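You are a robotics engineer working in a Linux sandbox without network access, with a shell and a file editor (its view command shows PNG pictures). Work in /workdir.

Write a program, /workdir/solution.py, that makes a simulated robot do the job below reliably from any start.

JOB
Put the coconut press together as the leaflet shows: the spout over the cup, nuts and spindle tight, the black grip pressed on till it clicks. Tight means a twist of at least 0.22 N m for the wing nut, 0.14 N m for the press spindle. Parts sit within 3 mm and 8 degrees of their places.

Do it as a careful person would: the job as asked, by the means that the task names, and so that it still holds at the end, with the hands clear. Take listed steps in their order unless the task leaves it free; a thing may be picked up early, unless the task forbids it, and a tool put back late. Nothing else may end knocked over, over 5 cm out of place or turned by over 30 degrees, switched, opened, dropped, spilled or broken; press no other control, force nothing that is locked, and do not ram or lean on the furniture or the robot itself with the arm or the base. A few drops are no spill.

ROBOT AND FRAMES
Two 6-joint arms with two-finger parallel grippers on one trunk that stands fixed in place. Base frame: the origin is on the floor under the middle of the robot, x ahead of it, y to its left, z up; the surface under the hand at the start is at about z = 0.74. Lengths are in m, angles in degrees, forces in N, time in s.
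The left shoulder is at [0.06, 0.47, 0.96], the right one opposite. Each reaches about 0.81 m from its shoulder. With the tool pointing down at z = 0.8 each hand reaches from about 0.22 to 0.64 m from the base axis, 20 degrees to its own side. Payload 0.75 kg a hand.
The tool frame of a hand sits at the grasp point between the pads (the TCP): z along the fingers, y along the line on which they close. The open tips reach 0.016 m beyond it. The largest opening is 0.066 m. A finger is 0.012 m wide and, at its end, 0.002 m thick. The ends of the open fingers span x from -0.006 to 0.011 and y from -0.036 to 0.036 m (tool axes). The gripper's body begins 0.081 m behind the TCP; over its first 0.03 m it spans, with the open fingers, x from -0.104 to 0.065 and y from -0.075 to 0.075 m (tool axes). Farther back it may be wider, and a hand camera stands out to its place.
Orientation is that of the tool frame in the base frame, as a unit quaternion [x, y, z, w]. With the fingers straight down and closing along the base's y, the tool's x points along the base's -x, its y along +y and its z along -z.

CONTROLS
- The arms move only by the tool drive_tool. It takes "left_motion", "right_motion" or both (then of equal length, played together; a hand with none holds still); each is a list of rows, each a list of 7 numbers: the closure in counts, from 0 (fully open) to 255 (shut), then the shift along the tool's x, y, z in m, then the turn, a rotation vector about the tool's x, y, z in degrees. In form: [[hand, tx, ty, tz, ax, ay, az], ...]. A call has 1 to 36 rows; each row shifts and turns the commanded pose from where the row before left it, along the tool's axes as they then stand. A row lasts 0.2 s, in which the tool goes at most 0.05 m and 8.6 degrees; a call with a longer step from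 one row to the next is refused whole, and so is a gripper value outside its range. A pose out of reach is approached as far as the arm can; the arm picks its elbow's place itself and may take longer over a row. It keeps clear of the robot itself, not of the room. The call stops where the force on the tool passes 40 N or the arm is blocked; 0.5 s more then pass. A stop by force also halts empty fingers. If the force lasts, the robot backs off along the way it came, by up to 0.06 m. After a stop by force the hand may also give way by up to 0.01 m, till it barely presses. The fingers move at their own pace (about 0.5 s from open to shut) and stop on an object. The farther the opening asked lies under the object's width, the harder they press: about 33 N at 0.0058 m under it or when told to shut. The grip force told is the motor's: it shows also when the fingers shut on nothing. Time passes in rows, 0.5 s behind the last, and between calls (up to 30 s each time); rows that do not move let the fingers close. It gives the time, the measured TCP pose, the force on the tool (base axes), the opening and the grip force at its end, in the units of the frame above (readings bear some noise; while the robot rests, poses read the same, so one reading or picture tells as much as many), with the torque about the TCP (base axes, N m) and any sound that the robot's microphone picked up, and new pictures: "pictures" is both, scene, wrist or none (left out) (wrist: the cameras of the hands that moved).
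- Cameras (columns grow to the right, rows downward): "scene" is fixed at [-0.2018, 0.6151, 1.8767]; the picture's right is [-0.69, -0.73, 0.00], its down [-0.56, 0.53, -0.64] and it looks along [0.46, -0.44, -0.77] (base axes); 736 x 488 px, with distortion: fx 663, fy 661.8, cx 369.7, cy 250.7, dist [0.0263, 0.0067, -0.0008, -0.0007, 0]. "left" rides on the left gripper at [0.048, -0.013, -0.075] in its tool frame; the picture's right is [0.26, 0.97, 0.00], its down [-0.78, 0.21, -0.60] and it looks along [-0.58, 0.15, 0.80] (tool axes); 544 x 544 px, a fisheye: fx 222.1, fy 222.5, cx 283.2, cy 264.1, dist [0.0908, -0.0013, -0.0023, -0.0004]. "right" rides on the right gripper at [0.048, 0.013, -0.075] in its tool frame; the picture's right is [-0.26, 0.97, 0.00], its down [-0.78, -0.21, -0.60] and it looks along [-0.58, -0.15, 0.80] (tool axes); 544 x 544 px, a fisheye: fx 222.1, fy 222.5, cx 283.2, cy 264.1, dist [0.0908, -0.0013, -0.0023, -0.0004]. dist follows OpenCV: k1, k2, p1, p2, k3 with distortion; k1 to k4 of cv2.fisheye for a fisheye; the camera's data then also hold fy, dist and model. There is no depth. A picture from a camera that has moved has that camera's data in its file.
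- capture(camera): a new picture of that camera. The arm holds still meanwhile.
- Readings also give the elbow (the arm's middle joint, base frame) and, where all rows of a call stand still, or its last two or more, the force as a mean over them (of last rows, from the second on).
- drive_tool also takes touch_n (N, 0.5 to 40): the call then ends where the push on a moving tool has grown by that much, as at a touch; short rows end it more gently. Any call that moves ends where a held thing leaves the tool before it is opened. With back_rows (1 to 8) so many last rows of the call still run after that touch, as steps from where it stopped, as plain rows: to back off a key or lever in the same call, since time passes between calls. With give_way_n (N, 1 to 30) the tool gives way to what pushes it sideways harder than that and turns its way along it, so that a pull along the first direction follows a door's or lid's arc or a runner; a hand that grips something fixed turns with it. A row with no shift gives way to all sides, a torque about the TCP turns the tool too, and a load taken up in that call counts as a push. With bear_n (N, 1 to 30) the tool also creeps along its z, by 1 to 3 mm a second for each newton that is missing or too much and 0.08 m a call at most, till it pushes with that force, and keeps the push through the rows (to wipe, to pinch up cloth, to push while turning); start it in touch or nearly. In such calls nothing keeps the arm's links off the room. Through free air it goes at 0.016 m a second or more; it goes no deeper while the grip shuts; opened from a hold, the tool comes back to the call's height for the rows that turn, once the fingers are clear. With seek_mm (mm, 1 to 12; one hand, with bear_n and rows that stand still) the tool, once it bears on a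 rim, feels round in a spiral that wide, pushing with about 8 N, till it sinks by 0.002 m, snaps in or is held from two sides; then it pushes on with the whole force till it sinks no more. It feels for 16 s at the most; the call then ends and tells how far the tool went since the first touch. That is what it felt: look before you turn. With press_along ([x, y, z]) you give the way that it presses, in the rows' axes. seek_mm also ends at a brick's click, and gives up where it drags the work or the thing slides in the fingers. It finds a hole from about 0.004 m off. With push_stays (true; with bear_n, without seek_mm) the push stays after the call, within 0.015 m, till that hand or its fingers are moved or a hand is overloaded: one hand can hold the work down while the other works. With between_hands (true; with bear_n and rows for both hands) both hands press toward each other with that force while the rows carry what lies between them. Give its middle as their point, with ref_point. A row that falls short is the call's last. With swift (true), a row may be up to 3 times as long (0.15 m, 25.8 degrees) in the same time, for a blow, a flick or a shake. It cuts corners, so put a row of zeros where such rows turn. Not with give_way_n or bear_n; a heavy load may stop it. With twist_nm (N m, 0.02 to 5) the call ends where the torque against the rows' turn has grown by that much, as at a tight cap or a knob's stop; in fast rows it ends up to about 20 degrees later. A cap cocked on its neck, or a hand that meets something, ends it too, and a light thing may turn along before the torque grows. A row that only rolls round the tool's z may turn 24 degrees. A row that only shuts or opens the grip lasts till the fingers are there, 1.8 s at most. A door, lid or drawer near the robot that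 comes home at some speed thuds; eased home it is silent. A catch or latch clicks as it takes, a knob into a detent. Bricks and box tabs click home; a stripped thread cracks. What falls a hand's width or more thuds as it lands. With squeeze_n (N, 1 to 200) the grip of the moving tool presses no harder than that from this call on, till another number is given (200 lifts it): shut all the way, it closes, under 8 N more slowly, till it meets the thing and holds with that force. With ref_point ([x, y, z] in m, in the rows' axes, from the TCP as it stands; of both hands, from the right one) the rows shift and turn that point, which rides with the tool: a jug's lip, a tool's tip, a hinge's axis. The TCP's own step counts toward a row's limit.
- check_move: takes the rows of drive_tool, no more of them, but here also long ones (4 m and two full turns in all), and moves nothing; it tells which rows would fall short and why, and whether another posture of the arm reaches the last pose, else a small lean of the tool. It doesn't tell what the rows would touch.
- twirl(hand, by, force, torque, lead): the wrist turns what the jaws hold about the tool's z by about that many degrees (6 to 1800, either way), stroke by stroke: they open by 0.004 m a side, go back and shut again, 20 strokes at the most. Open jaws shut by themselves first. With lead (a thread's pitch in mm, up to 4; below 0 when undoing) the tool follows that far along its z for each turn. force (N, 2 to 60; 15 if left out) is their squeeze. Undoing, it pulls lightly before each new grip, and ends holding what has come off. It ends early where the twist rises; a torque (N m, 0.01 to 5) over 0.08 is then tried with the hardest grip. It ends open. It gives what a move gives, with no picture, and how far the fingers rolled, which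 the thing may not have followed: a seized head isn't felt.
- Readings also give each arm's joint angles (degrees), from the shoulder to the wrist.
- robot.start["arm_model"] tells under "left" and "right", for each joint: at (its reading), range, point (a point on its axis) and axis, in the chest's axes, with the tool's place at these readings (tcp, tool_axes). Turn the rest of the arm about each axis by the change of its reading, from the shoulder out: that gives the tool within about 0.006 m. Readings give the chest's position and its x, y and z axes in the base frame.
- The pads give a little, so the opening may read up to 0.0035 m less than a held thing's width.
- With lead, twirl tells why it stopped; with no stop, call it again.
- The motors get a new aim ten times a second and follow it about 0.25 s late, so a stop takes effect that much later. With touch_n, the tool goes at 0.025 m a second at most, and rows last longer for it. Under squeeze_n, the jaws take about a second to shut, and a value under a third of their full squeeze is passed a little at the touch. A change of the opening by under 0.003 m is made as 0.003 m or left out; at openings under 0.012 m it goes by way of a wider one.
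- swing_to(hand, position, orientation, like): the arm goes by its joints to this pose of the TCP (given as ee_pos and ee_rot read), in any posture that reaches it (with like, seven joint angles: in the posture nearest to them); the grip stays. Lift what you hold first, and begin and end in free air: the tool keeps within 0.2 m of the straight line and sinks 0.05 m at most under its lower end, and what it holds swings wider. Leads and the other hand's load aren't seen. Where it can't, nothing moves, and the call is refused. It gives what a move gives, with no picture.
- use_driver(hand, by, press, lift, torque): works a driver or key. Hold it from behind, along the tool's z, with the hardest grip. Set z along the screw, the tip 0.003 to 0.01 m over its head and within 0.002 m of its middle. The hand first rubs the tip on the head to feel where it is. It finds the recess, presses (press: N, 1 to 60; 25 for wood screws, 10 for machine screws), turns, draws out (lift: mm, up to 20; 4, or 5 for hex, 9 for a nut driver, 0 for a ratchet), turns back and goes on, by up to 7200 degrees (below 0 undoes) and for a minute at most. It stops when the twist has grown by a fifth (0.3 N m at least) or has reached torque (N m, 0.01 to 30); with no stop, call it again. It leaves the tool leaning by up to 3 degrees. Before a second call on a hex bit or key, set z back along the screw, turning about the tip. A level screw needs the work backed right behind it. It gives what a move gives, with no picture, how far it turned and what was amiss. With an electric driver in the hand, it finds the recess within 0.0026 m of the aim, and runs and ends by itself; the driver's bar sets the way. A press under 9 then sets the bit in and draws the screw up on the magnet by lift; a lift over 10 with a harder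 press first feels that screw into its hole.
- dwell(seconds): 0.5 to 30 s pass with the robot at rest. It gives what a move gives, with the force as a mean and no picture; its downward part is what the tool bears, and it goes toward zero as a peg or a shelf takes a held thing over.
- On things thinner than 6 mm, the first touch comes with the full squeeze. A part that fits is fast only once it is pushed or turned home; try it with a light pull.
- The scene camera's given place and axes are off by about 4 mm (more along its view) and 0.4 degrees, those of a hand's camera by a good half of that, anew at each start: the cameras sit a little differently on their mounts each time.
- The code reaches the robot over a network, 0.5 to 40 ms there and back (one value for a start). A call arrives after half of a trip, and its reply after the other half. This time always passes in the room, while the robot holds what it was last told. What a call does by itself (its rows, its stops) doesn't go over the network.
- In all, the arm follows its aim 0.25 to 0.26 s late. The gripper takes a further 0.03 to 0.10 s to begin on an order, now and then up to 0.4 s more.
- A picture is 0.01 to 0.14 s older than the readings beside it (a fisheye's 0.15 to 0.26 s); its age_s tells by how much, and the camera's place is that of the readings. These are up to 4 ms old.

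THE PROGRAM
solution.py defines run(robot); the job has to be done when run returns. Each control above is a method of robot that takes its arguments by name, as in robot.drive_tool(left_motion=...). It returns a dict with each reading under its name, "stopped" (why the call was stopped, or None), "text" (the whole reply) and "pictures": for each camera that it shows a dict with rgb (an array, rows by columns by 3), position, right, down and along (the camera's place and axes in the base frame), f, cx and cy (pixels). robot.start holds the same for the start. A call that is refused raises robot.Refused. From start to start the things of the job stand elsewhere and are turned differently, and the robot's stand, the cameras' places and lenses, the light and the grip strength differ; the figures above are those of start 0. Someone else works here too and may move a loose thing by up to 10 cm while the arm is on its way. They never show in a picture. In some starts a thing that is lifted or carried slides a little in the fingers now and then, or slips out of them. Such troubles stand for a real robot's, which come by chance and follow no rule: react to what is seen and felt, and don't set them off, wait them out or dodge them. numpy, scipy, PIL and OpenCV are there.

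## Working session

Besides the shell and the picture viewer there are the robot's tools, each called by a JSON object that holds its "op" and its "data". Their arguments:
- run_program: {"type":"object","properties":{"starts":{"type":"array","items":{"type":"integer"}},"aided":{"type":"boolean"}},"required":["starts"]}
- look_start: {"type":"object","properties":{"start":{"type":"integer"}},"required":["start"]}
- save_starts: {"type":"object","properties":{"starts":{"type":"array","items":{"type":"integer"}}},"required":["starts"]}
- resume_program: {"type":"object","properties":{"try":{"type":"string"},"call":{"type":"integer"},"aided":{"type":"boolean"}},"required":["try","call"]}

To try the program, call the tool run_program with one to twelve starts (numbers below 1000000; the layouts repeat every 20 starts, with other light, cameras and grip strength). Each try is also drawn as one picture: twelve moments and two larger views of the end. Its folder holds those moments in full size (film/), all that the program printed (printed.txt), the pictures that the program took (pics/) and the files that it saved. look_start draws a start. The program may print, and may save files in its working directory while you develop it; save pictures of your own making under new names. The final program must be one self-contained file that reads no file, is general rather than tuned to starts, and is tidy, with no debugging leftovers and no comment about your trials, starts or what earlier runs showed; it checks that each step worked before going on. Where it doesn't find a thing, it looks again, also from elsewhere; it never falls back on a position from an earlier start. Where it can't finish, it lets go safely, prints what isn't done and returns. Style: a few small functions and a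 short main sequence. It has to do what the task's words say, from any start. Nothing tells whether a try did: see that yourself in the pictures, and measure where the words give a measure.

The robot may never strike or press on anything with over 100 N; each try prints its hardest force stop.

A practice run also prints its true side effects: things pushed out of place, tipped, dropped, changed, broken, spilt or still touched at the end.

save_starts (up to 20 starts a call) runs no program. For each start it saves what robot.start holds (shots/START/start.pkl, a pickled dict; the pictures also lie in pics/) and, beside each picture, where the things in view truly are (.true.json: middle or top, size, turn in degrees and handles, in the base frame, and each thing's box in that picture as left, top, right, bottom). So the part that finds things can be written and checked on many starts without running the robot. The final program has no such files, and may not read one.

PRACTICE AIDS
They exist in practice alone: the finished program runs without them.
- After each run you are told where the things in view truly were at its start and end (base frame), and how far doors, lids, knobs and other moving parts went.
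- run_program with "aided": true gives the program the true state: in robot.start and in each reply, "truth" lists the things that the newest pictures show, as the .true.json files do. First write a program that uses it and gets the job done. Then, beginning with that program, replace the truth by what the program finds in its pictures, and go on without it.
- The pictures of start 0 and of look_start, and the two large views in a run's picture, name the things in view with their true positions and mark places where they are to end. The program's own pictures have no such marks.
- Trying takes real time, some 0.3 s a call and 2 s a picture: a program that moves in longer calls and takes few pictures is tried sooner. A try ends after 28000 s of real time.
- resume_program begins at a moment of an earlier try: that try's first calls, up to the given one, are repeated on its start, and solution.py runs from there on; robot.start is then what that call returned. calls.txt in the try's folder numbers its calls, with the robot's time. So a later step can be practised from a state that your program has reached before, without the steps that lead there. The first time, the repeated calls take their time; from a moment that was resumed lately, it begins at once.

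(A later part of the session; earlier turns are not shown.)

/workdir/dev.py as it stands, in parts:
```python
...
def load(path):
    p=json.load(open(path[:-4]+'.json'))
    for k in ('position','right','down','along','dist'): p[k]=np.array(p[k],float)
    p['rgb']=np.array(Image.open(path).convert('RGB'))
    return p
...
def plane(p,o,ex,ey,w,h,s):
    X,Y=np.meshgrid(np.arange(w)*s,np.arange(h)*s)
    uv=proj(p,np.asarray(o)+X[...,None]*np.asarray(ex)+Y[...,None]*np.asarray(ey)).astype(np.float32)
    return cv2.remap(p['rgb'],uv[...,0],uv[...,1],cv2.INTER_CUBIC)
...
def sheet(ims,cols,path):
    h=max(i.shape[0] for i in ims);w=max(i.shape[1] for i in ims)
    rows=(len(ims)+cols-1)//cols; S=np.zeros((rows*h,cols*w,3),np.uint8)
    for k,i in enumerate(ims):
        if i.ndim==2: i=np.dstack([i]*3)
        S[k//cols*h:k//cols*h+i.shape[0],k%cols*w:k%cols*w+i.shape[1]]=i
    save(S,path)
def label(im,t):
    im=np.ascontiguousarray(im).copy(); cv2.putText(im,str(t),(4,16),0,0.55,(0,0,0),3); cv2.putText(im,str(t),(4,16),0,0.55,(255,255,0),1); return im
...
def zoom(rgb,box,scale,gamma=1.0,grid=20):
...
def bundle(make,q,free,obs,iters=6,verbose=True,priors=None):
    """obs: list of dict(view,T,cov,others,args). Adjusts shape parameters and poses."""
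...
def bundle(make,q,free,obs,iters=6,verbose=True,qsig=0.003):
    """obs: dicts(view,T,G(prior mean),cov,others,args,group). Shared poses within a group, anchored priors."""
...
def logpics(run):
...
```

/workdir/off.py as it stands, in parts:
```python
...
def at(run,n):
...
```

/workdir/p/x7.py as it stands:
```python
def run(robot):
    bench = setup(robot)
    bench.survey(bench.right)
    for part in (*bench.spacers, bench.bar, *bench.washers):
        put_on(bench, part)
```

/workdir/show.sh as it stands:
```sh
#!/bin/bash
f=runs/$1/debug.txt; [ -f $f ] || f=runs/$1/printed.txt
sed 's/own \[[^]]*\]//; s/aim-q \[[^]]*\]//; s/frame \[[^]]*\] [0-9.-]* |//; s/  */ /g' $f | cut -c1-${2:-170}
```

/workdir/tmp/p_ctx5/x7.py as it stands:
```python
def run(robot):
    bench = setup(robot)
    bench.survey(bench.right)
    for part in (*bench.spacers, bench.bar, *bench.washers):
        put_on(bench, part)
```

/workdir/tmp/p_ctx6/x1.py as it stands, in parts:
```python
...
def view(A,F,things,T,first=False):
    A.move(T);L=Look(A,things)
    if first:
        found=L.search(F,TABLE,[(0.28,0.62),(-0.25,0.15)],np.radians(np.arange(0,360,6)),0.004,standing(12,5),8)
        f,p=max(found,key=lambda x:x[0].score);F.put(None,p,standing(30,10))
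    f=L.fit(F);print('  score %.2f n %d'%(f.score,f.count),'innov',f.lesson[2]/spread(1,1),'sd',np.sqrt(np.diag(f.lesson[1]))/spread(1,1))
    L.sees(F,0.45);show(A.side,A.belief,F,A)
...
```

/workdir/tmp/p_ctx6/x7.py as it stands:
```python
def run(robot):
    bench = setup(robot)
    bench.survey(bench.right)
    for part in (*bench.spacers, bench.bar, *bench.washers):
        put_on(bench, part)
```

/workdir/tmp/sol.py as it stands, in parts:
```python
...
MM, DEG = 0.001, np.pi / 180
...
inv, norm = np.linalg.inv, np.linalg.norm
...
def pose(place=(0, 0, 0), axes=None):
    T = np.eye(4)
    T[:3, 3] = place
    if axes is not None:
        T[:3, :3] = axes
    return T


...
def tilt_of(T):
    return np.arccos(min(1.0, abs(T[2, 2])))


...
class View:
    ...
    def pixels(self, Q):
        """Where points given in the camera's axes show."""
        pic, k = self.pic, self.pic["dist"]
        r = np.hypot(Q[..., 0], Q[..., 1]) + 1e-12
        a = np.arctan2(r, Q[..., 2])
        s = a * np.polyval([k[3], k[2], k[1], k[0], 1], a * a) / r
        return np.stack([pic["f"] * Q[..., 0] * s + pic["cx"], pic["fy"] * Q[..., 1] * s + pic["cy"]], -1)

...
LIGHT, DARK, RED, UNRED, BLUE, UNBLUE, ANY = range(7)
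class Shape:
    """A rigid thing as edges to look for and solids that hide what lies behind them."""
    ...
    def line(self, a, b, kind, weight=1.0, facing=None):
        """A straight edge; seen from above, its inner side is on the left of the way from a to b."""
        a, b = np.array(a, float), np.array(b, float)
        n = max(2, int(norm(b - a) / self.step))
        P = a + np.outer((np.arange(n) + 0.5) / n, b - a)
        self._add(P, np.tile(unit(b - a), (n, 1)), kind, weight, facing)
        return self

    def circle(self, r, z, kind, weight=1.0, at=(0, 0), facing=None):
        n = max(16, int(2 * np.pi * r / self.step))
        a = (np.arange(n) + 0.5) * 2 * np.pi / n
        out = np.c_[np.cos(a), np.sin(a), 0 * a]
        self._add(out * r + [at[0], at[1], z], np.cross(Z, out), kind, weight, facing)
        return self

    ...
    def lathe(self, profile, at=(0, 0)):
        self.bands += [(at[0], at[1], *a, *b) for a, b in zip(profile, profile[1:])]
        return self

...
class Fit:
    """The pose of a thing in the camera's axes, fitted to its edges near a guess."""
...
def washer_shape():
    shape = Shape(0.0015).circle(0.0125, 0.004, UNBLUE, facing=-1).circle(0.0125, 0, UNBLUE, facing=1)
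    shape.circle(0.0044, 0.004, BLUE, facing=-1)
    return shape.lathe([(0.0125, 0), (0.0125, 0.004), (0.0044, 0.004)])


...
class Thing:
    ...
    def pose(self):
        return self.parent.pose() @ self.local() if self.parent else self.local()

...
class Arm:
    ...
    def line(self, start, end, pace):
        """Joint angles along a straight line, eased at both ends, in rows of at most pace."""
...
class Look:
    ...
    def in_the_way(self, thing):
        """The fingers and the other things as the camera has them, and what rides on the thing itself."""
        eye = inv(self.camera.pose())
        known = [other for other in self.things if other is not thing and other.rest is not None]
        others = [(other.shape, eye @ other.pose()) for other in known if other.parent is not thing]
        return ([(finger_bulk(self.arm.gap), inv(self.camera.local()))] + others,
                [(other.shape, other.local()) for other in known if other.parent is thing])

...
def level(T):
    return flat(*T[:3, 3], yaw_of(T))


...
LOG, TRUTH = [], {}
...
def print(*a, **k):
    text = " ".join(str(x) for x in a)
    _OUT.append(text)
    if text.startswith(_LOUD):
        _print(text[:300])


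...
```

```bash
cd /workdir; cp -r p tmp/p_ctx7; sed -n 1,200p dev.py; ./show.sh 026_start31 200 | grep -n -i "washer" | head -60
```

```text
import numpy as np, cv2, json, pickle
from PIL import Image
def load(path):
    p=json.load(open(path[:-4]+'.json'))
    for k in ('position','right','down','along','dist'): p[k]=np.array(p[k],float)
    p['rgb']=np.array(Image.open(path).convert('RGB'))
    return p
def axes(p):
    M=np.array([p['right'],p['down'],p['along']],float).T
    u,_,vt=np.linalg.svd(M); return u@vt
def proj_cam(p,Q):
    Q=np.asarray(Q,float); d=p['dist']
    if p['model']=='fisheye':
        r=np.hypot(Q[...,0],Q[...,1])+1e-12; th=np.arctan2(r,Q[...,2]); t2=th*th
        s=th*(1+t2*(d[0]+t2*(d[1]+t2*(d[2]+t2*d[3]))))/r
        x,y=Q[...,0]*s,Q[...,1]*s
    else:
        a,b=Q[...,0]/Q[...,2],Q[...,1]/Q[...,2]; r2=a*a+b*b
        k=1+r2*(d[0]+r2*(d[1]+r2*d[4]))
        x=a*k+2*d[2]*a*b+d[3]*(r2+2*a*a); y=b*k+d[2]*(r2+2*b*b)+2*d[3]*a*b
    return np.stack([p['f']*x+p['cx'],p['fy']*y+p['cy']],-1)
def proj(p,P): return proj_cam(p,(np.asarray(P,float)-p['position'])@axes(p))
def ray_cam(p,uv):
    uv=np.asarray(uv,float); x=(uv[...,0]-p['cx'])/p['f']; y=(uv[...,1]-p['cy'])/p['fy']; d=p['dist']
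    if p['model']=='fisheye':
        rd=np.hypot(x,y)+1e-12; th=rd.copy()
        for _ in range(30):
            t2=th*th; th=rd/(1+t2*(d[0]+t2*(d[1]+t2*(d[2]+t2*d[3]))))
        return np.stack([x/rd*np.sin(th),y/rd*np.sin(th),np.cos(th)],-1)
    a,b=x,y
    for _ in range(10):
        r2=a*a+b*b;k=1+r2*(d[0]+r2*(d[1]+r2*d[4]))
        a,b=(x-2*d[2]*a*b-d[3]*(r2+2*a*a))/k,(y-d[2]*(r2+2*b*b)-2*d[3]*a*b)/k
    v=np.stack([a,b,np.ones_like(a)],-1); return v/np.linalg.norm(v,axis=-1,keepdims=True)
def ray(p,uv): return ray_cam(p,uv)@axes(p).T
def hit(p,uv,z):
    d=ray(p,uv); return p['position']+d*((z-p['position'][2])/d[...,2])[...,None]
def virt(p,target,fov=40,n=800,up=(0,0,1)):
    a=np.asarray(target,float)-p['position']; a/=np.linalg.norm(a)
    r=np.cross(a,up); r/=np.linalg.norm(r); d=np.cross(a,r)
    t=np.tan(np.radians(fov/2))*np.linspace(-1,1,n); X,Y=np.meshgrid(t,t)
    uv=proj(p,p['position']+a+X[...,None]*r+Y[...,None]*d).astype(np.float32)
    return cv2.remap(p['rgb'],uv[...,0],uv[...,1],cv2.INTER_CUBIC)
def plane(p,o,ex,ey,w,h,s):
    X,Y=np.meshgrid(np.arange(w)*s,np.arange(h)*s)
    uv=proj(p,np.asarray(o)+X[...,None]*np.asarray(ex)+Y[...,None]*np.asarray(ey)).astype(np.float32)
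    return cv2.remap(p['rgb'],uv[...,0],uv[...,1],cv2.INTER_CUBIC)
def save(im,path): Image.fromarray(np.ascontiguousarray(im)).save(path)
def sheet(ims,cols,path):
    h=max(i.shape[0] for i in ims);w=max(i.shape[1] for i in ims)
    rows=(len(ims)+cols-1)//cols; S=np.zeros((rows*h,cols*w,3),np.uint8)
    for k,i in enumerate(ims):
        if i.ndim==2: i=np.dstack([i]*3)
        S[k//cols*h:k//cols*h+i.shape[0],k%cols*w:k%cols*w+i.shape[1]]=i
    save(S,path)
def label(im,t):
    im=np.ascontiguousarray(im).copy(); cv2.putText(im,str(t),(4,16),0,0.55,(0,0,0),3); cv2.putText(im,str(t),(4,16),0,0.55,(255,255,0),1); return im
import sys; sys.path.insert(0,'/workdir/p')
def overlay(view,items,box=None,scale=3,pad=12,others=()):
    """items: (shape,T_cam) ; draws visible edges"""
    import b_vision as vis
    pts=[]
    for sh,T in items:
        P,t,k,w,_=vis.visible_edges(view,sh,T,list(others)+[(s,U) for s,U in items if s is not sh]); pts.append(view.pixels(vis.apply(T,P)))
    allp=np.vstack(pts)
    if box is None:
        lo=np.maximum(allp.min(0)-pad,0).astype(int); hi=np.minimum(allp.max(0)+pad,543).astype(int); box=(*lo,*hi)
    x0,y0,x1,y1=box
    if scale>50: scale=scale/max(x1-x0,y1-y0)
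    M=np.array([[scale,0,-x0*scale],[0,scale,-y0*scale]],float)
    im=cv2.warpAffine(view.pic['rgb'],M,(int((x1-x0)*scale),int((y1-y0)*scale)),flags=cv2.INTER_CUBIC)
    for p,c in zip(pts,[(0,255,0),(255,0,255),(0,255,255),(255,255,0)]*5):
        for q in p: cv2.circle(im,tuple(((q-[x0,y0])*scale*16).round().astype(int)),16,c,-1,cv2.LINE_AA,4)
    return im
def zoom(rgb,box,scale,gamma=1.0,grid=20):
    x0,y0,x1,y1=box
    M=np.array([[scale,0,-x0*scale],[0,scale,-y0*scale]],float)
    im=cv2.warpAffine(rgb,M,(int((x1-x0)*scale),int((y1-y0)*scale)),flags=cv2.INTER_CUBIC)
    im=(255*(im/255.)**gamma).astype(np.uint8)
    if grid:
        for x in range(-(-x0//grid)*grid,x1,grid):
            cv2.putText(im,str(x),(int((x-x0)*scale)-10,10),0,0.35,(255,255,0),1)
            for y in range(-(-y0//grid)*grid,y1,grid): cv2.circle(im,(int((x-x0)*scale),int((y-y0)*scale)),1,(255,255,0),-1)
        for y in range(-(-y0//grid)*grid,y1,grid): cv2.putText(im,str(y),(0,int((y-y0)*scale)+4),0,0.35,(255,255,0),1)
    return im
def mount0(side):
    import b_vision as vis
    s=1 if side=='right' else -1
    M=np.array([[-0.2588*s,0.9659,0],[-0.7753,-0.2077*s,-0.5965],[-0.5762,-0.1544*s,0.8026]]).T
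    u,_,vt=np.linalg.svd(M); return vis.pose([0.048,0.013*s,-0.075],u@vt)
def pairs(run):
    import glob
    L=pickle.load(open(f'/workdir/runs/{run}/log.pkl','rb'))
    fs=sorted(glob.glob(f'/workdir/runs/{run}/pics/*.png'))[3:]; out={}
    for e in L:
        for c in e['pictures']:
            pos=e['pictures'][c]['position']
            for f in fs:
                if f.endswith(c+'.png') and np.allclose(json.load(open(f[:-4]+'.json'))['position'],pos,atol=1e-6): out[f.split('/')[-1][:-4]]=e; fs.remove(f); break
    return out
def bundle(make,q,free,obs,iters=6,verbose=True,priors=None):
    """obs: list of dict(view,T,cov,others,args). Adjusts shape parameters and poses."""
    import b_vision as vis
    q=dict(q)
    for it in range(iters):
        H=np.eye(len(free))/0.002**2;g=np.zeros(len(free));sc=[]
        for o in obs:
            args=o.get('args',()); sh=make(q,*args); v=o['view']; o.setdefault('G',o['T'])
            F=vis.Fit(v,sh,o['T'],o['cov'],o.get('others',()),reach=o.get('reach',4)); o['T']=T=F.T; o['fit']=F; sc.append(F.score)
            if F.count==0: continue
            P,tan,uv,n,match,off,hold=F.marks; eye=vis.inv(T)[:3,3]
            uv=v.pixels(vis.apply(T,P)); miss=off-np.sum((uv-F.marks[2])*n,1)[:,None]; r=np.take_along_axis(miss,np.abs(miss).argmin(1)[:,None],1)[:,0]; r[np.abs(r)>3]=0
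            P0=sh.edges(eye)[0]; from scipy.spatial import cKDTree
            idx=cKDTree(P0).query(P)[1]; Jq=[]
            for k in free:
                q2=dict(q);q2[k]+=1e-6;P1=make(q2,*args).edges(eye)[0]
                if len(P1)!=len(P0): q2[k]-=2e-6;P1=make(q2,*args).edges(eye)[0]; P1=2*P0-P1
                Jq.append(np.sum((v.pixels(vis.apply(T,P+(P1-P0)[idx]))-uv)*n,1)/1e-6)
            Jq=np.array(Jq).T
            Jp=np.stack([np.sum((v.pixels(vis.apply(vis.nudge(T,d),P))-uv)*n,1)/1e-6 for d in 1e-6*np.eye(6)],1)
            C=o['cov'] if np.ndim(o['cov'])==2 else np.diag(o['cov']**2)
            A=Jp.T@(hold[:,None]*Jp)+np.linalg.inv(C+1e-16*np.eye(6));B=Jp.T@(hold[:,None]*Jq);K=np.linalg.solve(A,B).T
            H+=Jq.T@(hold[:,None]*Jq)-K@B; g+=Jq.T@(hold*r)-K@(Jp.T@(hold*r))
        d=np.linalg.solve(H,g)*1.3
        for k,x in zip(free,d): q[k]+=x
    if verbose: print('score',np.round(np.mean(sc),3),{k:'%.2f~%.2f'%(q[k]*1e3,s*1e3) for k,s in zip(free,np.sqrt(np.diag(np.linalg.inv(H))))})
    return q
def cov_at(G,sig):
    import b_vision as vis
    A=np.stack([vis.between(G,vis.pose(d[:3],vis.turn(d[3:]))@G)/1e-6 for d in 1e-6*np.eye(6)],1); return A@np.diag(sig**2)@A.T
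def bundle(make,q,free,obs,iters=6,verbose=True,qsig=0.003):
    """obs: dicts(view,T,G(prior mean),cov,others,args,group). Shared poses within a group, anchored priors."""
    import b_vision as vis
    from scipy.spatial import cKDTree
    q=dict(q);q0=dict(q);nq=len(free)
    groups={}
    for i,o in enumerate(obs): groups.setdefault(o.get('group',('own',i)),[]).append(o); o.setdefault('G',o['T'])
    for it in range(iters):
        H=np.eye(nq)/qsig**2;g=np.array([q0[k]-q[k] for k in free])/qsig**2;sc=[];back=[]
        for os_ in groups.values():
            o=os_[0];T=o['T'];C=o['cov'] if np.ndim(o['cov'])==2 else np.diag(o['cov']**2)
            A=np.linalg.inv(C+1e-16*np.eye(6));a=A@vis.between(T,o['G']);B=np.zeros((6,nq))
            for o in os_:
                args=o.get('args',()); sh=make(q,*args); v=o['view']
                P,tan,kind,w,_=vis.visible_edges(v,sh,T,o.get('others',()))
                if len(P)<5: continue
                uv,n,ln=vis.edge_lines(v,T,P,tan); w=w*np.minimum(1,ln*sh.step/3)
                off,worth=vis.edge_candidates(v,uv,n,kind,6); width=max(0.7,3*0.7**it)
                pull=worth/(1+(off/(1.5*width))**2)**2; k=pull.argmax(1); r=off[np.arange(len(k)),k]; m=pull.max(1); r[m<1e-6]=0
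                hold=m*w*min(1,60/w.sum())/0.25/max(1,width)**2; o['score']=np.sum(m*w)/w.sum(); sc.append(o['score']); o['res']=(P,r,m)
                eye=vis.inv(T)[:3,3];P0=sh.edges(eye)[0];idx=cKDTree(P0).query(P)[1]; Jq=[]
                for k in free:
                    q2=dict(q);q2[k]+=1e-6;P1=make(q2,*args).edges(eye)[0]
                    if len(P1)!=len(P0):
                        q2[k]-=2e-6;P1=make(q2,*args).edges(eye)[0]; P1=2*P0-P1 if len(P1)==len(P0) else P0
                    Jq.append(np.sum((v.pixels(vis.apply(T,P+(P1-P0)[idx]))-uv)*n,1)/1e-6)
                Jq=np.array(Jq).T.reshape(len(P),nq)
                Jp=np.stack([np.sum((v.pixels(vis.apply(vis.nudge(T,d),P))-uv)*n,1)/1e-6 for d in 1e-6*np.eye(6)],1)
                A+=Jp.T@(hold[:,None]*Jp);B+=Jp.T@(hold[:,None]*Jq);a+=Jp.T@(hold*r);H+=Jq.T@(hold[:,None]*Jq);g+=Jq.T@(hold*r)
            K=np.linalg.solve(A,B).T;H-=K@B;g-=K@a;back.append((os_,A,B,a))
        d=np.linalg.solve(H,g)
        for k,x in zip(free,d): q[k]+=float(x)
        for os_,A,B,a in back:
            T=vis.nudge(os_[0]['T'],np.linalg.solve(A,a-B@d))
            for o in os_: o['T']=T
    if verbose: print('score',np.round(np.mean(sc),3),' '.join('%s=%.2f~%.2f'%(k,q[k]*1e3,s*1e3) for k,s in zip(free,np.sqrt(np.diag(np.linalg.inv(H))))))
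    return q
def mount_of(run,side,start=None):
    import vis,models
    v=vis.View(load(f'/workdir/runs/{run}/pics/000_{side}.png')); G=vis.inv(mount0(side))
    return vis.inv(vis.Fit(v,models.finger_outline(0.0659),G,cov_at(G,vis.spread(2.5,0.2))).T)

def replay(run):
    """start reply, log with pictures loaded lazily"""
    import glob
    L=pickle.load(open(f'/workdir/runs/{run}/log.pkl','rb'))
    fs=sorted(glob.glob(f'/workdir/runs/{run}/pics/*.png'))[3:]
    for e in L:
        for c in e['reply'].get('pictures',{}): e['file']=fs.pop(0); assert e['file'].endswith(c+'.png'); e['side']=c
    return L
def with_rgb(e):
    r=dict(e['reply']);r['pictures']={e['side']:dict(r['pictures'][e['side']],rgb=np.array(Image.open(e['file']).convert('RGB')))};return r
def truth(n):
    t=[]
    for c in ('scene','left','right'):
        for x in json.load(open(f'/workdir/shots/{n}/pics/000_{c}.true.json'))['things']:
            if not any(y['centre']==x['centre'] for y in t): t.append(x)
    return t
def scatter(x,y,title='',size=(420,320),c=None,line=False):
    x,y=np.asarray(x,float),np.asarray(y,float);w,h=size;im=np.full((h,w,3),255,np.uint8)
    lo=np.array([x.min(),y.min()]);hi=np.array([x.max(),y.max()]);pad=(hi-lo)*.05+1e-9;lo-=pad;hi+=pad
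    f=lambda a,b:(int((a-lo[0])/(hi[0]-lo[0])*w),int(h-(b-lo[1])/(hi[1]-lo[1])*h))
    for k in(0,1):
        s=10**np.floor(np.log10((hi[k]-lo[k])/2));s*=1 if (hi[k]-lo[k])/s<10 else 2
        for v in np.arange(np.ceil(lo[k]/s)*s,hi[k],s):
            a,b=(f(v,lo[1]),f(v,hi[1])) if k==0 else (f(lo[0],v),f(hi[0],v))
            cv2.line(im,a,b,(215,215,215),1);cv2.putText(im,'%g'%round(v,6),(a[0]+1,a[1]-3),0,.35,(90,90,90),1)
    for i in range(len(x)):
        cv2.circle(im,f(x[i],y[i]),2,[(0,0,220),(220,0,0),(0,150,0),(200,120,0)][int(c[i])%4 if c is not None else 0],-1)
        if line and i: cv2.line(im,f(x[i-1],y[i-1]),f(x[i],y[i]),(0,0,220),1)
219: spot washer [ 433.07 -336.2 ] 0.90 True
220: spot washer [ 433.07 -336.19] 0.89 False
221: spot washer [ 433.44 -280.69] 0.87 True
326:PART washer
328: #391 sees washer True 0.89/1.00 moved [ 2.35 -1.81 -0.06] | err [ 5.4 3. -0.1] tilt 0.0 true 0
329: #393 sees washer True 0.79/1.00 moved [ 0.27 0.2 -0.09] | err [ 5.7 3.2 -0.2] tilt 0.0 true 0
331: #400 sees washer True 0.64/1.00 moved [-0.05 -0.3 1.75] | err [5.4 2.8 2.3] tilt 0.8 true 3
332: #403 sees washer True 0.72/1.00 moved [0.34 0.01 0.38] | err [4.4 3.8 1.8] tilt 4.1 true 2
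334:CHECKPOINT washer brought 404 t=703
335: #405 sees washer True 0.71/1.00 moved [-0.01 0.08 0.47] | err [3.8 4.4 3.1] tilt 2.8 true 6
337: #407 sees washer True 0.78/1.00 moved [ 0.01 -0.04 -0.12] | err [3.2 4.1 2.7] tilt 0.4 true 8
347: #417 sees washer True 0.75/0.90 moved [ 0.02 -0.03 -0.07] | err [4.1 4.5 3.4] tilt 0.4 true 8
351: #418 sees washer True 0.78/0.90 moved [-0.01 0.01 0.02] | err [4. 4.4 3.7] tilt 0.4 true 8
355: #421 sees washer True 0.67/0.89 moved [ 1.37 -0.92 -1.67] | err [ 3.8 4. -1.3] tilt 2.0 true 0
357:CHECKPOINT washer 422 t=727
358:PART washer
360: #426 sees washer True 0.90/1.00 moved [ 3.02 -1.89 -0.07] | err [ 5.5 3.4 -0.1] tilt 0.0 true 0
361: #428 sees washer True 0.75/1.00 moved [0.1 0.09 0.05] | err [ 5.6 3.5 -0. ] tilt 0.0 true 0
363: #437 sees washer True 0.55/1.00 moved [ 0.66 -0.56 1.39] | err [4.7 3.5 1.3] tilt 4.2 true 2
364: #440 sees washer True 0.80/1.00 moved [-0.07 0.16 -0.25] | err [3.9 1.9 2.3] tilt 2.5 true 5
366:CHECKPOINT washer brought 441 t=764
367: #442 sees washer True 0.74/1.00 moved [-0.07 -0.02 0.11] | err [3.3 3.4 2.2] tilt 1.5 true 7
369: #444 sees washer True 0.71/1.00 moved [-0.1 -0.01 -0.02] | err [3.5 2.4 3.2] tilt 0.6 true 9
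379: #459 sees washer True 0.75/0.90 moved [ 0.07 0.03 -0.01] | err [3.5 2.9 3.5] tilt 1.0 true 9
384: #461 sees washer True 0.73/0.89 moved [-0.04 0.02 -0.01] | err [3.6 3. 3.2] tilt 0.2 true 9
388: JUMP washer 0.52 -> 0.64 [-0.17 0.58 1.36 -0.94 8.85 0.02]
389: #464 sees washer True 0.64/0.87 moved [-0.21 0.18 0.54] | err [2.9 3.3 1.7] tilt 9.6 true 0
392: #466 sees washer True 0.81/0.87 moved [ 0.09 -0.16 -0.57] | err [3.5 3. 1.1] tilt 9.0 true 0
395: #468 sees washer True 0.51/0.89 moved [-0.44 0.13 1.27] | err [2.8 3.2 2.4] tilt 9.3 true 0
397:Starting over: the washer does not sit in its place
401: spot washer [ 393.22 -439.52] 0.18 False
402: spot washer [ 400.67 -451.87] 0.17 False
403: spot washer [ 401.43 -426.13] 0.10 False
404: spot washer [ 509.5 -438.5] -0.50 False
405: spot washer [ 506.08 -430.09] -0.50 False
406: spot washer [ 629.5 -428. ] -0.50 True
410: spot washer [ 392.29 -438.52] 0.18 False
411: spot washer [ 398.77 -450.99] 0.16 False
412: spot washer [ 400.08 -425.46] 0.16 False
413: spot washer [ 413.39 -451.43] 0.14 False
414: spot washer [ 415.27 -425.68] 0.07 False
415: spot washer [ 504. -436.5] -0.50 False
416: spot washer [ 508.14 -430.86] 0.37 False
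417: spot washer [ 416.35 -451.85] 0.15 False
418: spot washer [ 401.63 -451.87] 0.13 False
419: spot washer [ 423.67 -439.81] 0.12 False
420: spot washer [ 416.42 -426.89] 0.04 False
421: spot washer [ 516. -438.] -0.50 False
422: spot washer [ 400.02 -425.85] 0.15 False
423: spot washer [ 415.79 -425.78] 0.13 False
424: spot washer [ 414.16 -450.93] 0.10 False
425: spot washer [ 399.52 -450.67] 0.07 False
426: spot washer [ 507. -435.] -0.50 False
427: spot washer [ 579. -483.] -0.50 True
428:Stopped: the washer is not to be seen. Not finished: spacers, cross bar, washers; wing nuts; spindle, star grip.
```

```bash
cd /workdir; cat > tmp/w1.py <<'E'
from off import *
ims=[]
for run,ns in (('026_start31',(426,428,437,442,459,464,466,468)),('026_start30',(415,)),('026_start27',()),):
    s,L,P=logpics(run)
    for n in ns:
        if n not in P: continue
        b,look=at(run,n)
        eye=inv(look.camera.pose())
        ws=[w for w in b.washers if w.rest is not None]
        w=min(ws,key=lambda w:norm((eye@w.pose())[:3,3]))
        c=look.view.pixels((eye@w.pose())[:3,3]); d=norm((eye@w.pose())[:3,3]); r=int(222*0.022/d)
        ims.append(label(zoom(look.view.pic['rgb'],(int(c[0])-r,int(c[1])-r,int(c[0])+r,int(c[1])+r),400/(2*r),grid=0),f'{run} {n}'))
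sheet(ims,3,'tmp/a.png')
E
python3 tmp/w1.py
```

```text
(no output)
```

View /workdir/tmp/a.png

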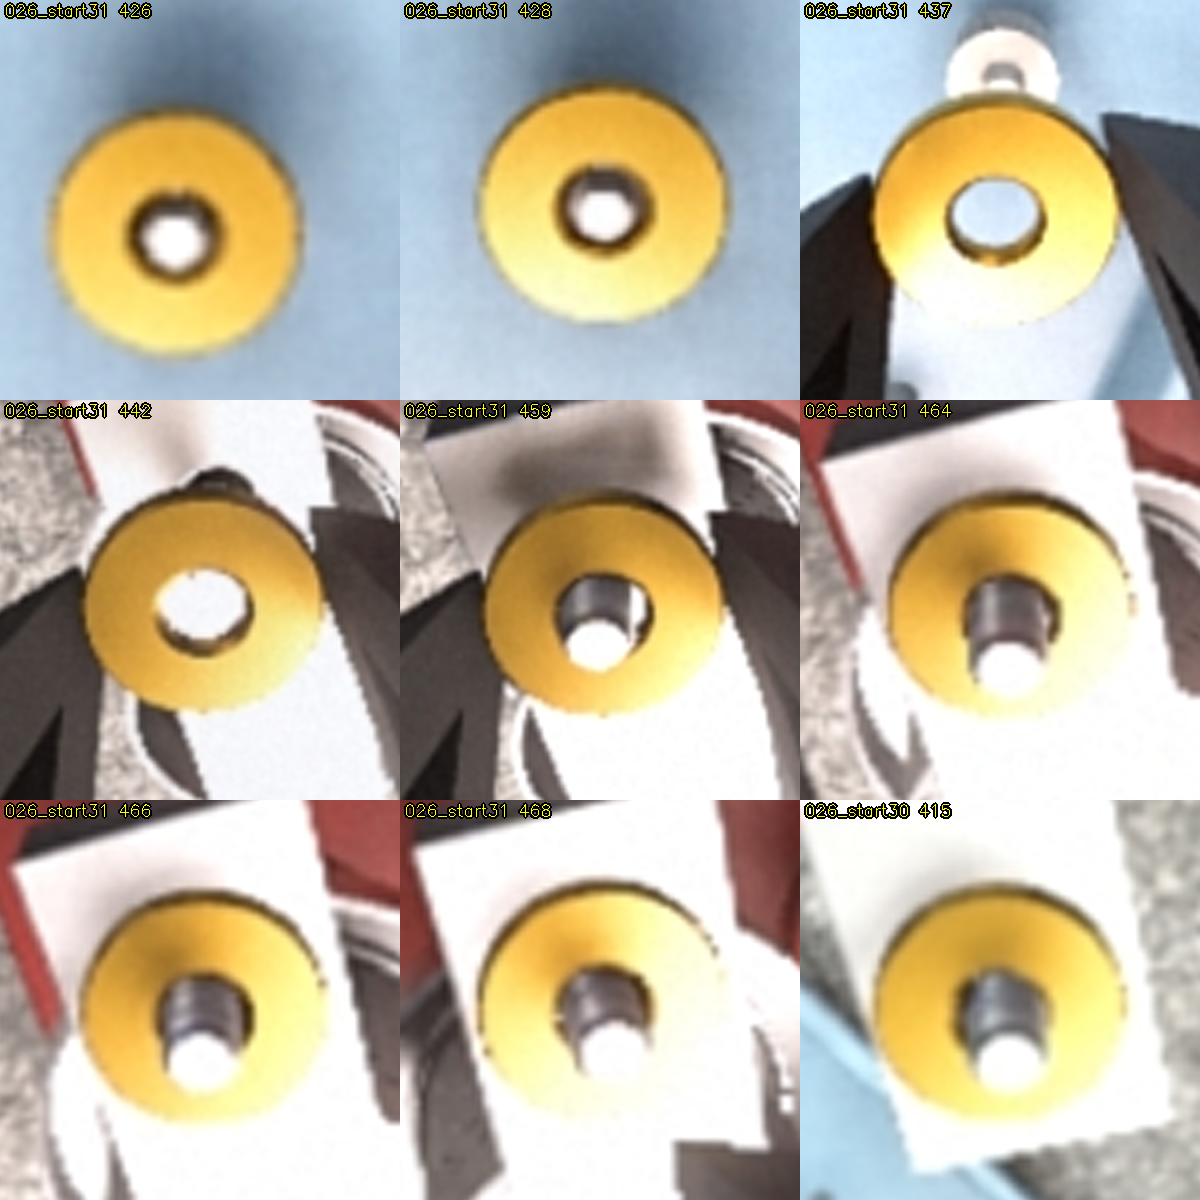

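```bash
cd /workdir; cat > tmp/w2.py <<'E'
from off import *
import glob,os
obs=[]
for d in sorted(glob.glob('runs/02[3-6]_*'))+['runs/016_start0','runs/016_start3']:
    run=os.path.basename(d)
    if not os.path.exists(d+'/log.pkl'): continue
    s,L,P=logpics(run)
    for n in P:
        e=P[n]
        if 'state' not in e or e['side']!='right': continue
        b,look=at(run,n)
        eye=inv(look.camera.pose())
        for w in b.washers:
            if w.rest is None: continue
            T=eye@w.pose()
            if norm(T[:3,3])>.15 or T[2,3]<.04: continue
            tr=[t for t in TRUTH['now'] if 'washer' in t['name']]
            if not tr: continue
            t=min(tr,key=lambda t:norm(np.array(t['centre'][:2])-w.pose()[:2,3]))
            o,r=look.in_the_way(w)
            where='hand' if w.parent is b.right else 'post' if w.parent is b.frame else 'peg'
            Tl=eye@level(w.pose()) if where!='hand' else T
            obs.append(dict(view=look.view,T=Tl,others=o,name=(run,n),where=where,true=t['tilt'],eye=eye))
pickle.dump([{k:v for k,v in o.items() if k not in('view','others')} for o in obs],open('tmp/wobs.pkl','wb'))
print(len(obs),[ (w,sum(o['where']==w for o in obs)) for w in('hand','post','peg')])
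def make(q):
    shape = Shape(0.0015).circle(q['ro'], 0.004, UNBLUE).circle(q['ri'], 0.004, BLUE).circle(q['rb'], q['zb'], DARK, 0.5, facing=1)
    return shape.lathe([(0.0125, 0), (0.0125, 0.004), (0.0044, 0.004)])
q=dict(ro=.0124,ri=.0046,rb=.0125,zb=0.0)
still=[o for o in obs if o['where']!='hand']
keep=[]
for o in still:
    o['cov']=np.diag(np.r_[2e-3,2e-3,.7e-3,.005,.005,.05]**2)
    f=Fit(o['view'],make(q),o['T'],o['cov'],o['others'])
    if f.score>.5 and f.shown>.7: o['G']=o['T']; o['T']=f.T; keep.append(o)
print(len(keep))
q=bundle(make,q,['ro','ri','zb'],keep,8)
for wh in('peg','post'):
    bundle(make,q,['ro','ri','zb'],[o for o in keep if o['where']==wh],6)
def make2(q):
    shape = Shape(0.0015).circle(q['ro'], 0.004, UNBLUE).circle(q['ri'], 0.004, BLUE)
    return shape.lathe([(0.0125, 0), (0.0125, 0.004), (0.0044, 0.004)])
for name,sh in (('old',washer_shape()),('top+bottom',make(q)),('top',make2(q))):
    for wh in('peg','post','hand'):
        R=[]
        for o in obs:
            if o['where']!=wh: continue
            f=Fit(o['view'],sh,o['T'],np.diag(np.r_[2e-3,2e-3,2e-3,.1,.1,.05]**2),o['others'])
            if f.shown>.6: R.append((tilt_of(inv(o['eye'])@f.T)/DEG,o['true'],f.score))
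        R=np.array(R); print(name,wh,len(R),'tilt-true mean %.1f rms %.1f max %.1f score %.2f min %.2f'%((R[:,0]-R[:,1]).mean(),np.sqrt(((R[:,0]-R[:,1])**2).mean()),abs(R[:,0]-R[:,1]).max(),R[:,2].mean(),R[:,2].min()))
E
time python3 tmp/w2.py
```

```text
Still running in the background as job /tmp/bash_jobs.1000/1618dcfafec9 (pid 6086).
```

```bash
cd /workdir; cat /tmp/bash_jobs.1000/1618dcfafec9/stdout; python3 - <<'E'
import json
t=json.load(open('shots/8/pics/000_scene.true.json'))
print(t.keys())
for x in t['things']: print({k:v for k,v in x.items() if k!='box'})
E
./show.sh 026_start28 220 | grep -E "PULL|after pull|sees frame" | head -60
```

```text
dict_keys(['time_s', 'things'])
{'name': 'press frame', 'centre': [0.475, -0.111, 0.842], 'size': [0.2, 0.18, 0.204], 'yaw': -17.0, 'tilt': 0, 'foot_top_z': [0.74, 0.944]}
{'name': 'milk cup', 'centre': [0.359, 0.11, 0.764], 'size': [0.049, 0.049, 0.042], 'yaw': -82.0, 'tilt': 0, 'foot_top_z': [0.743, 0.785]}
{'name': 'milk strainer', 'centre': [0.354, 0.225, 0.755], 'size': [0.054, 0.054, 0.024], 'yaw': -82.0, 'tilt': 0, 'foot_top_z': [0.743, 0.767]}
{'name': 'drip pan', 'centre': [0.519, 0.249, 0.757], 'size': [0.105, 0.131, 0.028], 'yaw': -82.0, 'tilt': 0, 'foot_top_z': [0.743, 0.771]}
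{'name': 'press basket', 'centre': [0.563, 0.13, 0.778], 'size': [0.073, 0.073, 0.07], 'yaw': -82.0, 'tilt': 0, 'foot_top_z': [0.743, 0.813]}
{'name': 'plunger', 'centre': [0.461, 0.121, 0.762], 'size': [0.064, 0.064, 0.038], 'yaw': -82.0, 'tilt': 0, 'foot_top_z': [0.743, 0.781]}
{'name': 'post spacer', 'centre': [0.504, -0.302, 0.763], 'size': [0.02, 0.02, 0.04], 'yaw': -91.0, 'tilt': 0, 'foot_top_z': [0.743, 0.783]}
{'name': 'post spacer', 'centre': [0.503, -0.357, 0.763], 'size': [0.02, 0.02, 0.04], 'yaw': -91.0, 'tilt': 0, 'foot_top_z': [0.743, 0.783]}
{'name': 'cross bar', 'centre': [0.578, -0.388, 0.75], 'size': [0.188, 0.03, 0.014], 'yaw': -91.0, 'tilt': 0, 'foot_top_z': [0.743, 0.757]}
{'name': 'thick washer', 'centre': [0.434, -0.301, 0.757], 'size': [0.027, 0.027, 0.004], 'yaw': -91.0, 'tilt': 0, 'foot_top_z': [0.755, 0.759]}
{'name': 'thick washer', 'centre': [0.433, -0.356, 0.757], 'size': [0.027, 0.027, 0.004], 'yaw': -91.0, 'tilt': 0, 'foot_top_z': [0.755, 0.759]}
{'name': 'wing nut', 'centre': [0.359, -0.305, 0.754], 'size': [0.04, 0.018, 0.022], 'yaw': -91.0, 'tilt': 0, 'foot_top_z': [0.743, 0.765]}
{'name': 'wing nut', 'centre': [0.358, -0.377, 0.754], 'size': [0.04, 0.018, 0.022], 'yaw': -91.0, 'tilt': 0, 'foot_top_z': [0.743, 0.765]}
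{'name': 'press spindle', 'centre': [0.502, -0.447, 0.776], 'size': [0.03, 0.03, 0.06], 'yaw': -91.0, 'tilt': 0, 'foot_top_z': [0.746, 0.806]}
{'name': 'star grip', 'centre': [0.407, -0.456, 0.757], 'size': [0.05, 0.05, 0.029], 'yaw': -91.0, 'tilt': 0, 'foot_top_z': [0.743, 0.772]}
{'name': 'fittings tray', 'centre': [0.468, -0.387, 0.755], 'size': [0.27, 0.34, 0.031], 'yaw': -91.0, 'tilt': 0, 'foot_top_z': [0.74, 0.771]}
 #6 sees frame True 0.76/0.99 moved [0.26 0.35 0. ] | err [ 3.9 -4.1 0. ] tilt 0.0 true 0
PULL [-75.+30.j 16.+58.j] [-251.9 54.05 267.9 640.86]
 #11 sees frame True 0.69/0.37 moved [-0.8 1.67 -0. ] | err [ 3.1 -2.4 -0. ] tilt 0.0 true 0
 #22 sees frame True 0.76/0.37 moved [-1.75 -1.22 0. ] | err [ 2.7 -2.2 0. ] tilt 0.0 true 0
#22 after pull: tcp [443.19 -5.3 960.01] gap 45.8 F [ 1.6 1.5 -1.5] T [ 0.03 -0.05 -0.05] 
PULL [75.+30.j -0.-80.j] [-251.9 54.05 267.9 640.86]
 #26 sees frame True 0.78/0.38 moved [-0.72 -0.05 -0.02] | err [ 2. -2.2 -0. ] tilt 0.0 true 0
 #39 sees frame True 0.77/0.36 moved [ 0.81 -2.58 0.01] | err [1.2 0.7 0. ] tilt 0.0 true 0
#39 after pull: tcp [ 514. -167.06 967.87] gap 45.5 F [ 1.9 2. -0.7] T [-0.09 0.02 0. ] 
PULL [75.+30.j -0.-80.j] [-251.9 54.05 267.9 640.86]
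 #43 sees frame True 0.72/0.99 moved [-0.75 -1.1 -0.17] | err [ 0.5 -0.4 -0.2] tilt 0.0 true 0
 #56 sees frame True 0.70/0.99 moved [-2.38 -3.92 -0.01] | err [ 2.9 0.6 -0. ] tilt 0.0 true 0
#56 after pull: tcp [ 437.45 -191.33 968.53] gap 45.5 F [ 1.7 0.8 -1.7] T [ 0.04 -0.02 -0.03] 
PULL [75.+30.j -0.-80.j] [-251.9 54.05 267.9 640.86]
 #59 sees frame True 0.69/0.99 moved [-0.12 0.14 -0.08] | err [ 2.7 0.7 -0.1] tilt 0.0 true 0
 #73 sees frame True 0.70/0.99 moved [-5.23 -9. 0.01] | err [3.9 2.5 0. ] tilt 0.0 true 0
#73 after pull: tcp [ 353.41 -175.73 970.43] gap 45.2 F [ 0.8 0.6 -1.8] T [ 0.01 -0.01 -0.02] 
PULL [-75.+30.j -21.+77.j] [-251.9 54.05 267.9 640.86]
 #76 sees frame True 0.72/0.37 moved [-0.63 -1.24 0.04] | err [3.2 1.3 0. ] tilt 0.0 true 0
 #89 sees frame True 0.79/0.43 moved [-3.88 4.35 -0.01] | err [ 4.2 0.7 -0. ] tilt 0.0 true 0
#89 after pull: tcp [472.76 -60.9 964.2 ] gap 45.8 F [ 1.4 0.8 -1.2] T [ 0. -0.01 0. ] 
PULL [75.+30.j 40.-69.j] [-251.9 54.05 267.9 640.86]
 #92 sees frame True 0.76/0.95 moved [0.2 0.81 0.02] | err [4.4 1.5 0. ] tilt 0.0 true 0
 #106 sees frame True 0.77/0.93 moved [-2.8 1.21 0.07] | err [4.5 1.5 0.1] tilt 0.0 true 0
#106 after pull: tcp [ 298.39 -139.68 970.44] gap 45.8 F [ 0.2 0.4 -2.5] T [ 0.06 -0.06 0.02] 
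PULL [75.+30.j 40.-69.j] [-251.9 54.05 267.9 640.86]
 #109 sees frame True 0.78/0.94 moved [-0.26 -0.13 -0.06] | err [4.2 1.4 0. ] tilt 0.0 true 0
 #122 sees frame True 0.76/0.92 moved [-2.86 3.35 -0.05] | err [ 3.4 -0.1 1.9] tilt 0.0 true 1
#122 after pull: tcp [237.56 -81.22 968.61] gap 45.8 F [-1. 1.5 -1.7] T [ 0.08 -0.04 0.05] 
PULL None [-251.9 54.05 267.9 640.86]
 #126 sees frame True 0.73/1.00 moved [-0.02 -0.04 0. ] | err [ 3. -0.5 2. ] tilt 0.0 true 1
 #147 sees frame True 0.58/0.36 moved [0.68 0.57 0.05] | err [ 3.4 -0.2 2. ] tilt 0.0 true 1
 #149 sees frame True 0.69/0.35 moved [0.3 0.33 0.17] | err [3.7 0.1 2.2] tilt 0.1 true 1
 #151 sees frame True 0.68/0.34 moved [ 0.48 0.49 -0.01] | err [4.1 0.6 2.2] tilt 0.1 true 1
 #161 sees frame True 0.61/0.35 moved [-0.13 -0.17 0.05] | err [4. 0.4 2.2] tilt 0.1 true 1
 #164 sees frame True 0.68/0.42 moved [-0.24 -0.12 -0. ] | err [3.8 0.3 2.2] tilt 0.1 true 1
 #182 sees frame True 0.68/0.57 moved [-0.2 -0.88 0. ] | err [ 3.5 -0.7 2.2] tilt 0.1 true 1
 #184 sees frame True 0.71/0.37 moved [-0.03 0.02 0.14] | err [ 3.4 -0.7 2.3] tilt 0.1 true 1
 #186 sees frame True 0.73/0.37 moved [0.21 0.06 0.05] | err [ 3.6 -0.6 2.3] tilt 0.2 true 1
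 #193 sees frame True 0.72/0.35 moved [ 0.26 -0.06 0. ] | err [ 3.9 -0.7 2.3] tilt 0.2 true 1
 #197 sees frame True 0.71/0.34 moved [-0.1 0.27 0.09] | err [ 3.8 -0.4 2.4] tilt 0.2 true 1
 #200 sees frame True 0.73/0.39 moved [-0.25 -0.38 -0.09] | err [ 3.6 -0.8 2.4] tilt 0.2 true 1
 #215 sees frame True 0.52/0.32 moved [ 1.24 -0.3 -0.14] | err [ 5.2 -0.1 2.2] tilt 0.2 true 1
 #217 sees frame True 0.84/0.31 moved [0.24 0.73 0.09] | err [5.4 0.6 2.3] tilt 0.2 true 1
 #219 sees frame True 0.82/0.29 moved [-0.06 0.02 0.01] | err [5.3 0.7 2.3] tilt 0.2 true 1
 #223 sees frame True 0.80/0.26 moved [-0.02 -0.01 0.11] | err [5.3 0.7 2.4] tilt 0.2 true 1
 #226 sees frame True 0.75/0.46 moved [-0.14 0.03 -0.14] | err [5.2 0.7 2.3] tilt 0.2 true 1
 #248 sees frame True 0.76/0.45 moved [-0.34 -0.47 0.19] | err [4.9 0.2 2.6] tilt 0.3 true 1
 #250 sees frame True 0.70/0.39 moved [ 0.23 -0.06 -0.15] | err [5.2 0.1 2.5] tilt 0.3 true 1
 #252 sees frame True 0.69/0.35 moved [ 0.06 -0.17 -0.18] | err [ 5.2 -0.1 2.3] tilt 0.3 true 1
 #267 sees frame True 0.70/0.33 moved [ 0.15 -0.09 -0.03] | err [ 5.4 -0.2 2.3] tilt 0.3 true 1
 #270 sees frame True 0.68/0.31 moved [ 0.03 0.3 -0.15] | err [5.3 0.1 2.2] tilt 0.3 true 1
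 #273 sees frame True 0.71/0.40 moved [-0.2 -0.42 0.02] | err [ 5.1 -0.3 2.3] tilt 0.3 true 1
 #296 sees frame True 0.77/0.54 moved [-0.13 0.32 0.36] | err [ 4.6 -0.1 2.4] tilt 0.4 true 1
 #298 sees frame True 0.81/0.45 moved [-0.32 -0.47 -0.2 ] | err [ 4.3 -0.5 2.2] tilt 0.4 true 1
 #300 sees frame True 0.80/0.45 moved [0.07 0.24 0.26] | err [ 4.4 -0.4 2.5] tilt 0.4 true 1
 #313 sees frame True 0.80/0.44 moved [-0.14 -0.03 -0.3 ] | err [ 4.4 -0.4 2.2] tilt 0.4 true 1
 #321 sees frame True 0.79/0.41 moved [0.17 0.17 0.14] | err [ 4.6 -0.2 2.4] tilt 0.4 true 1
 #324 sees frame True 0.81/0.46 moved [-0.29 -0.35 -0.08] | err [ 4.2 -0.5 2.4] tilt 0.5 true 1
 #344 sees frame True 0.71/0.56 moved [-0.26 0.31 -0.07] | err [ 3.9 -0.1 2.3] tilt 0.5 true 1
```

```bash
cd /workdir; cat > tmp/e1.py <<'E'
from dev import *
ims=[]
for n in range(20):
    p=load(f'shots/{n}/pics/000_scene.png')
    im=plane(p,(0.12,0.6,0.74),(0,-1,0),(1,0,0),600,150,0.002)
    for x in (0.2,0.25,0.3): cv2.line(im,(0,int((x-.12)/.002)),(12,int((x-.12)/.002)),(255,255,0),1); cv2.line(im,(295,int((x-.12)/.002)),(305,int((x-.12)/.002)),(255,255,0),1)
    ims.append(label(im,n))
sheet(ims,2,'tmp/a.png')
E
python3 tmp/e1.py; cat /tmp/bash_jobs.1000/1618dcfafec9/stdout
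```

```text
Shell command timed out.
Tool interaction exceeded 880.0 seconds.
```

View /workdir/tmp/a.png

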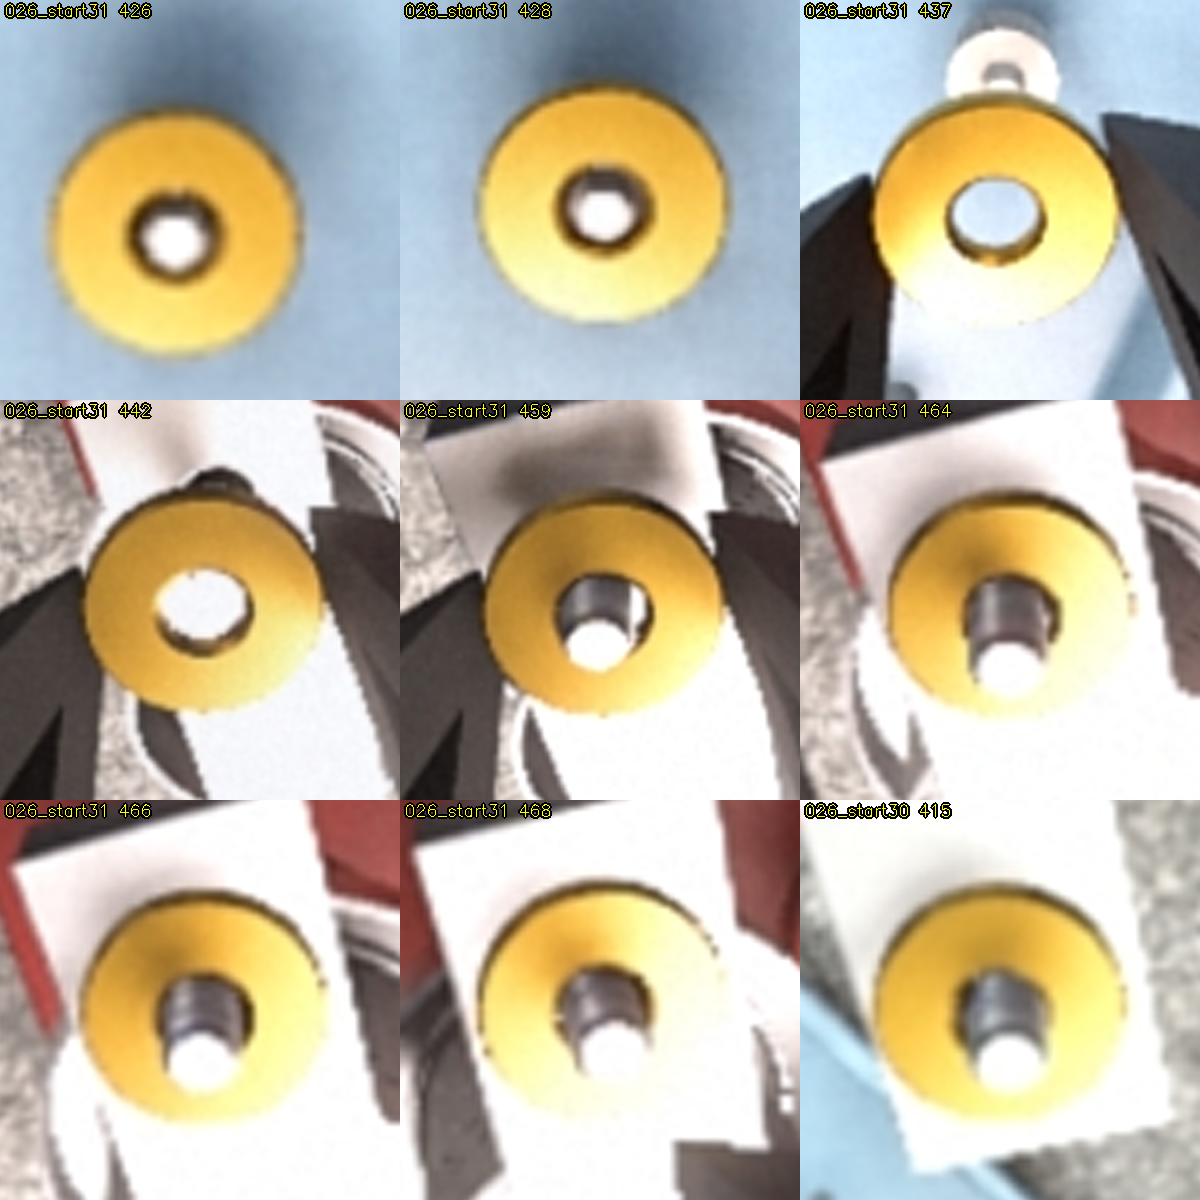

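```bash

```

```text
(no output)
```

```bash
free -m; ps aux --sort=-rss | head -5; df -h /workdir | tail -1; cd /workdir; sed -n 200,240p dev.py; du -sh runs; ls -la runs/026_start27/log.pkl
```

```text
               total        used        free      shared  buff/cache   available
Mem:            3984         270        3797          13          80        3713
Swap:              0           0           0
USER       PID %CPU %MEM    VSZ   RSS TTY      STAT START   TIME COMMAND
root         1  0.3  0.3  67252 13136 ?        S<Ll Dec24   1:21 /process_api --firecracker-init --addr 0.0.0.0:2024 --max-ws-buffer-size 32768 --block-local-connections --log-vsock-port 5002 --control-vsock-port 5001 --listen-vsock-port 2024 --tcp-readiness-only --auth-required
agent     6148  0.0  0.1   5392  4308 ?        Ss   05:58   0:00 bash /dev/fd/3
agent     6162  0.0  0.1   7112  4220 ?        R    05:59   0:00 ps aux --sort=-rss
/dev/vda        252G  3.1G   79G   4% /
        if line and i: cv2.line(im,f(x[i-1],y[i-1]),f(x[i],y[i]),(0,0,220),1)
    cv2.putText(im,title,(40,14),0,.45,(0,0,0),1);cv2.rectangle(im,(0,0),(w-1,h-1),(0,0,0));return im
def logpics(run):
    import glob
    s,L=pickle.load(open(f'/workdir/runs/{run}/log.pkl','rb'))
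    fs=sorted(glob.glob(f'/workdir/runs/{run}/pics/*.png')); meta=[json.load(open(f[:-4]+'.json')) for f in fs]; out={}
    for e in L:
        for c,p in e['reply'].get('pictures',{}).items():
            for f,m in zip(fs,meta):
                if f.endswith(c+'.png') and np.allclose(m['position'],p['position'],atol=1e-6): e['file']=f; e['side']=c; out[e['n']]=e; meta.remove(m); fs.remove(f); break
    return s,L,out
def rows(run,a,b,side='right'):
    s,L=pickle.load(open(f'/workdir/runs/{run}/log.pkl','rb'))
    for e in L:
        if a<=e['n']<=b:
            r=e['reply'];print(e['n'],e['tool'],'%.1f'%r['time'],(np.array(r[side+'_ee_pos'])*1e3).round(1),'F',r[side+'_ft_force'],'T',r[side+'_wrist_torque'],'gap %.1f'%(r[side+'_finger_gap']*1e3),r[side+'_joint angles'],r['stopped'] or '')
def pics(run,ns,out='tmp/a.png',cols=3,box=None,scale=1):
    P=logpics(run)[2]; ims=[]
    for n in ns:
        im=np.array(Image.open(P[n]['file']).convert('RGB'))
        if box: im=zoom(im,box,scale,grid=0)
        ims.append(label(im,n))
    sheet(ims,cols,out)
1.7G	runs
-rw-r--r-- 1 agent agent 34830828 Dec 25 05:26 runs/026_start27/log.pkl
```

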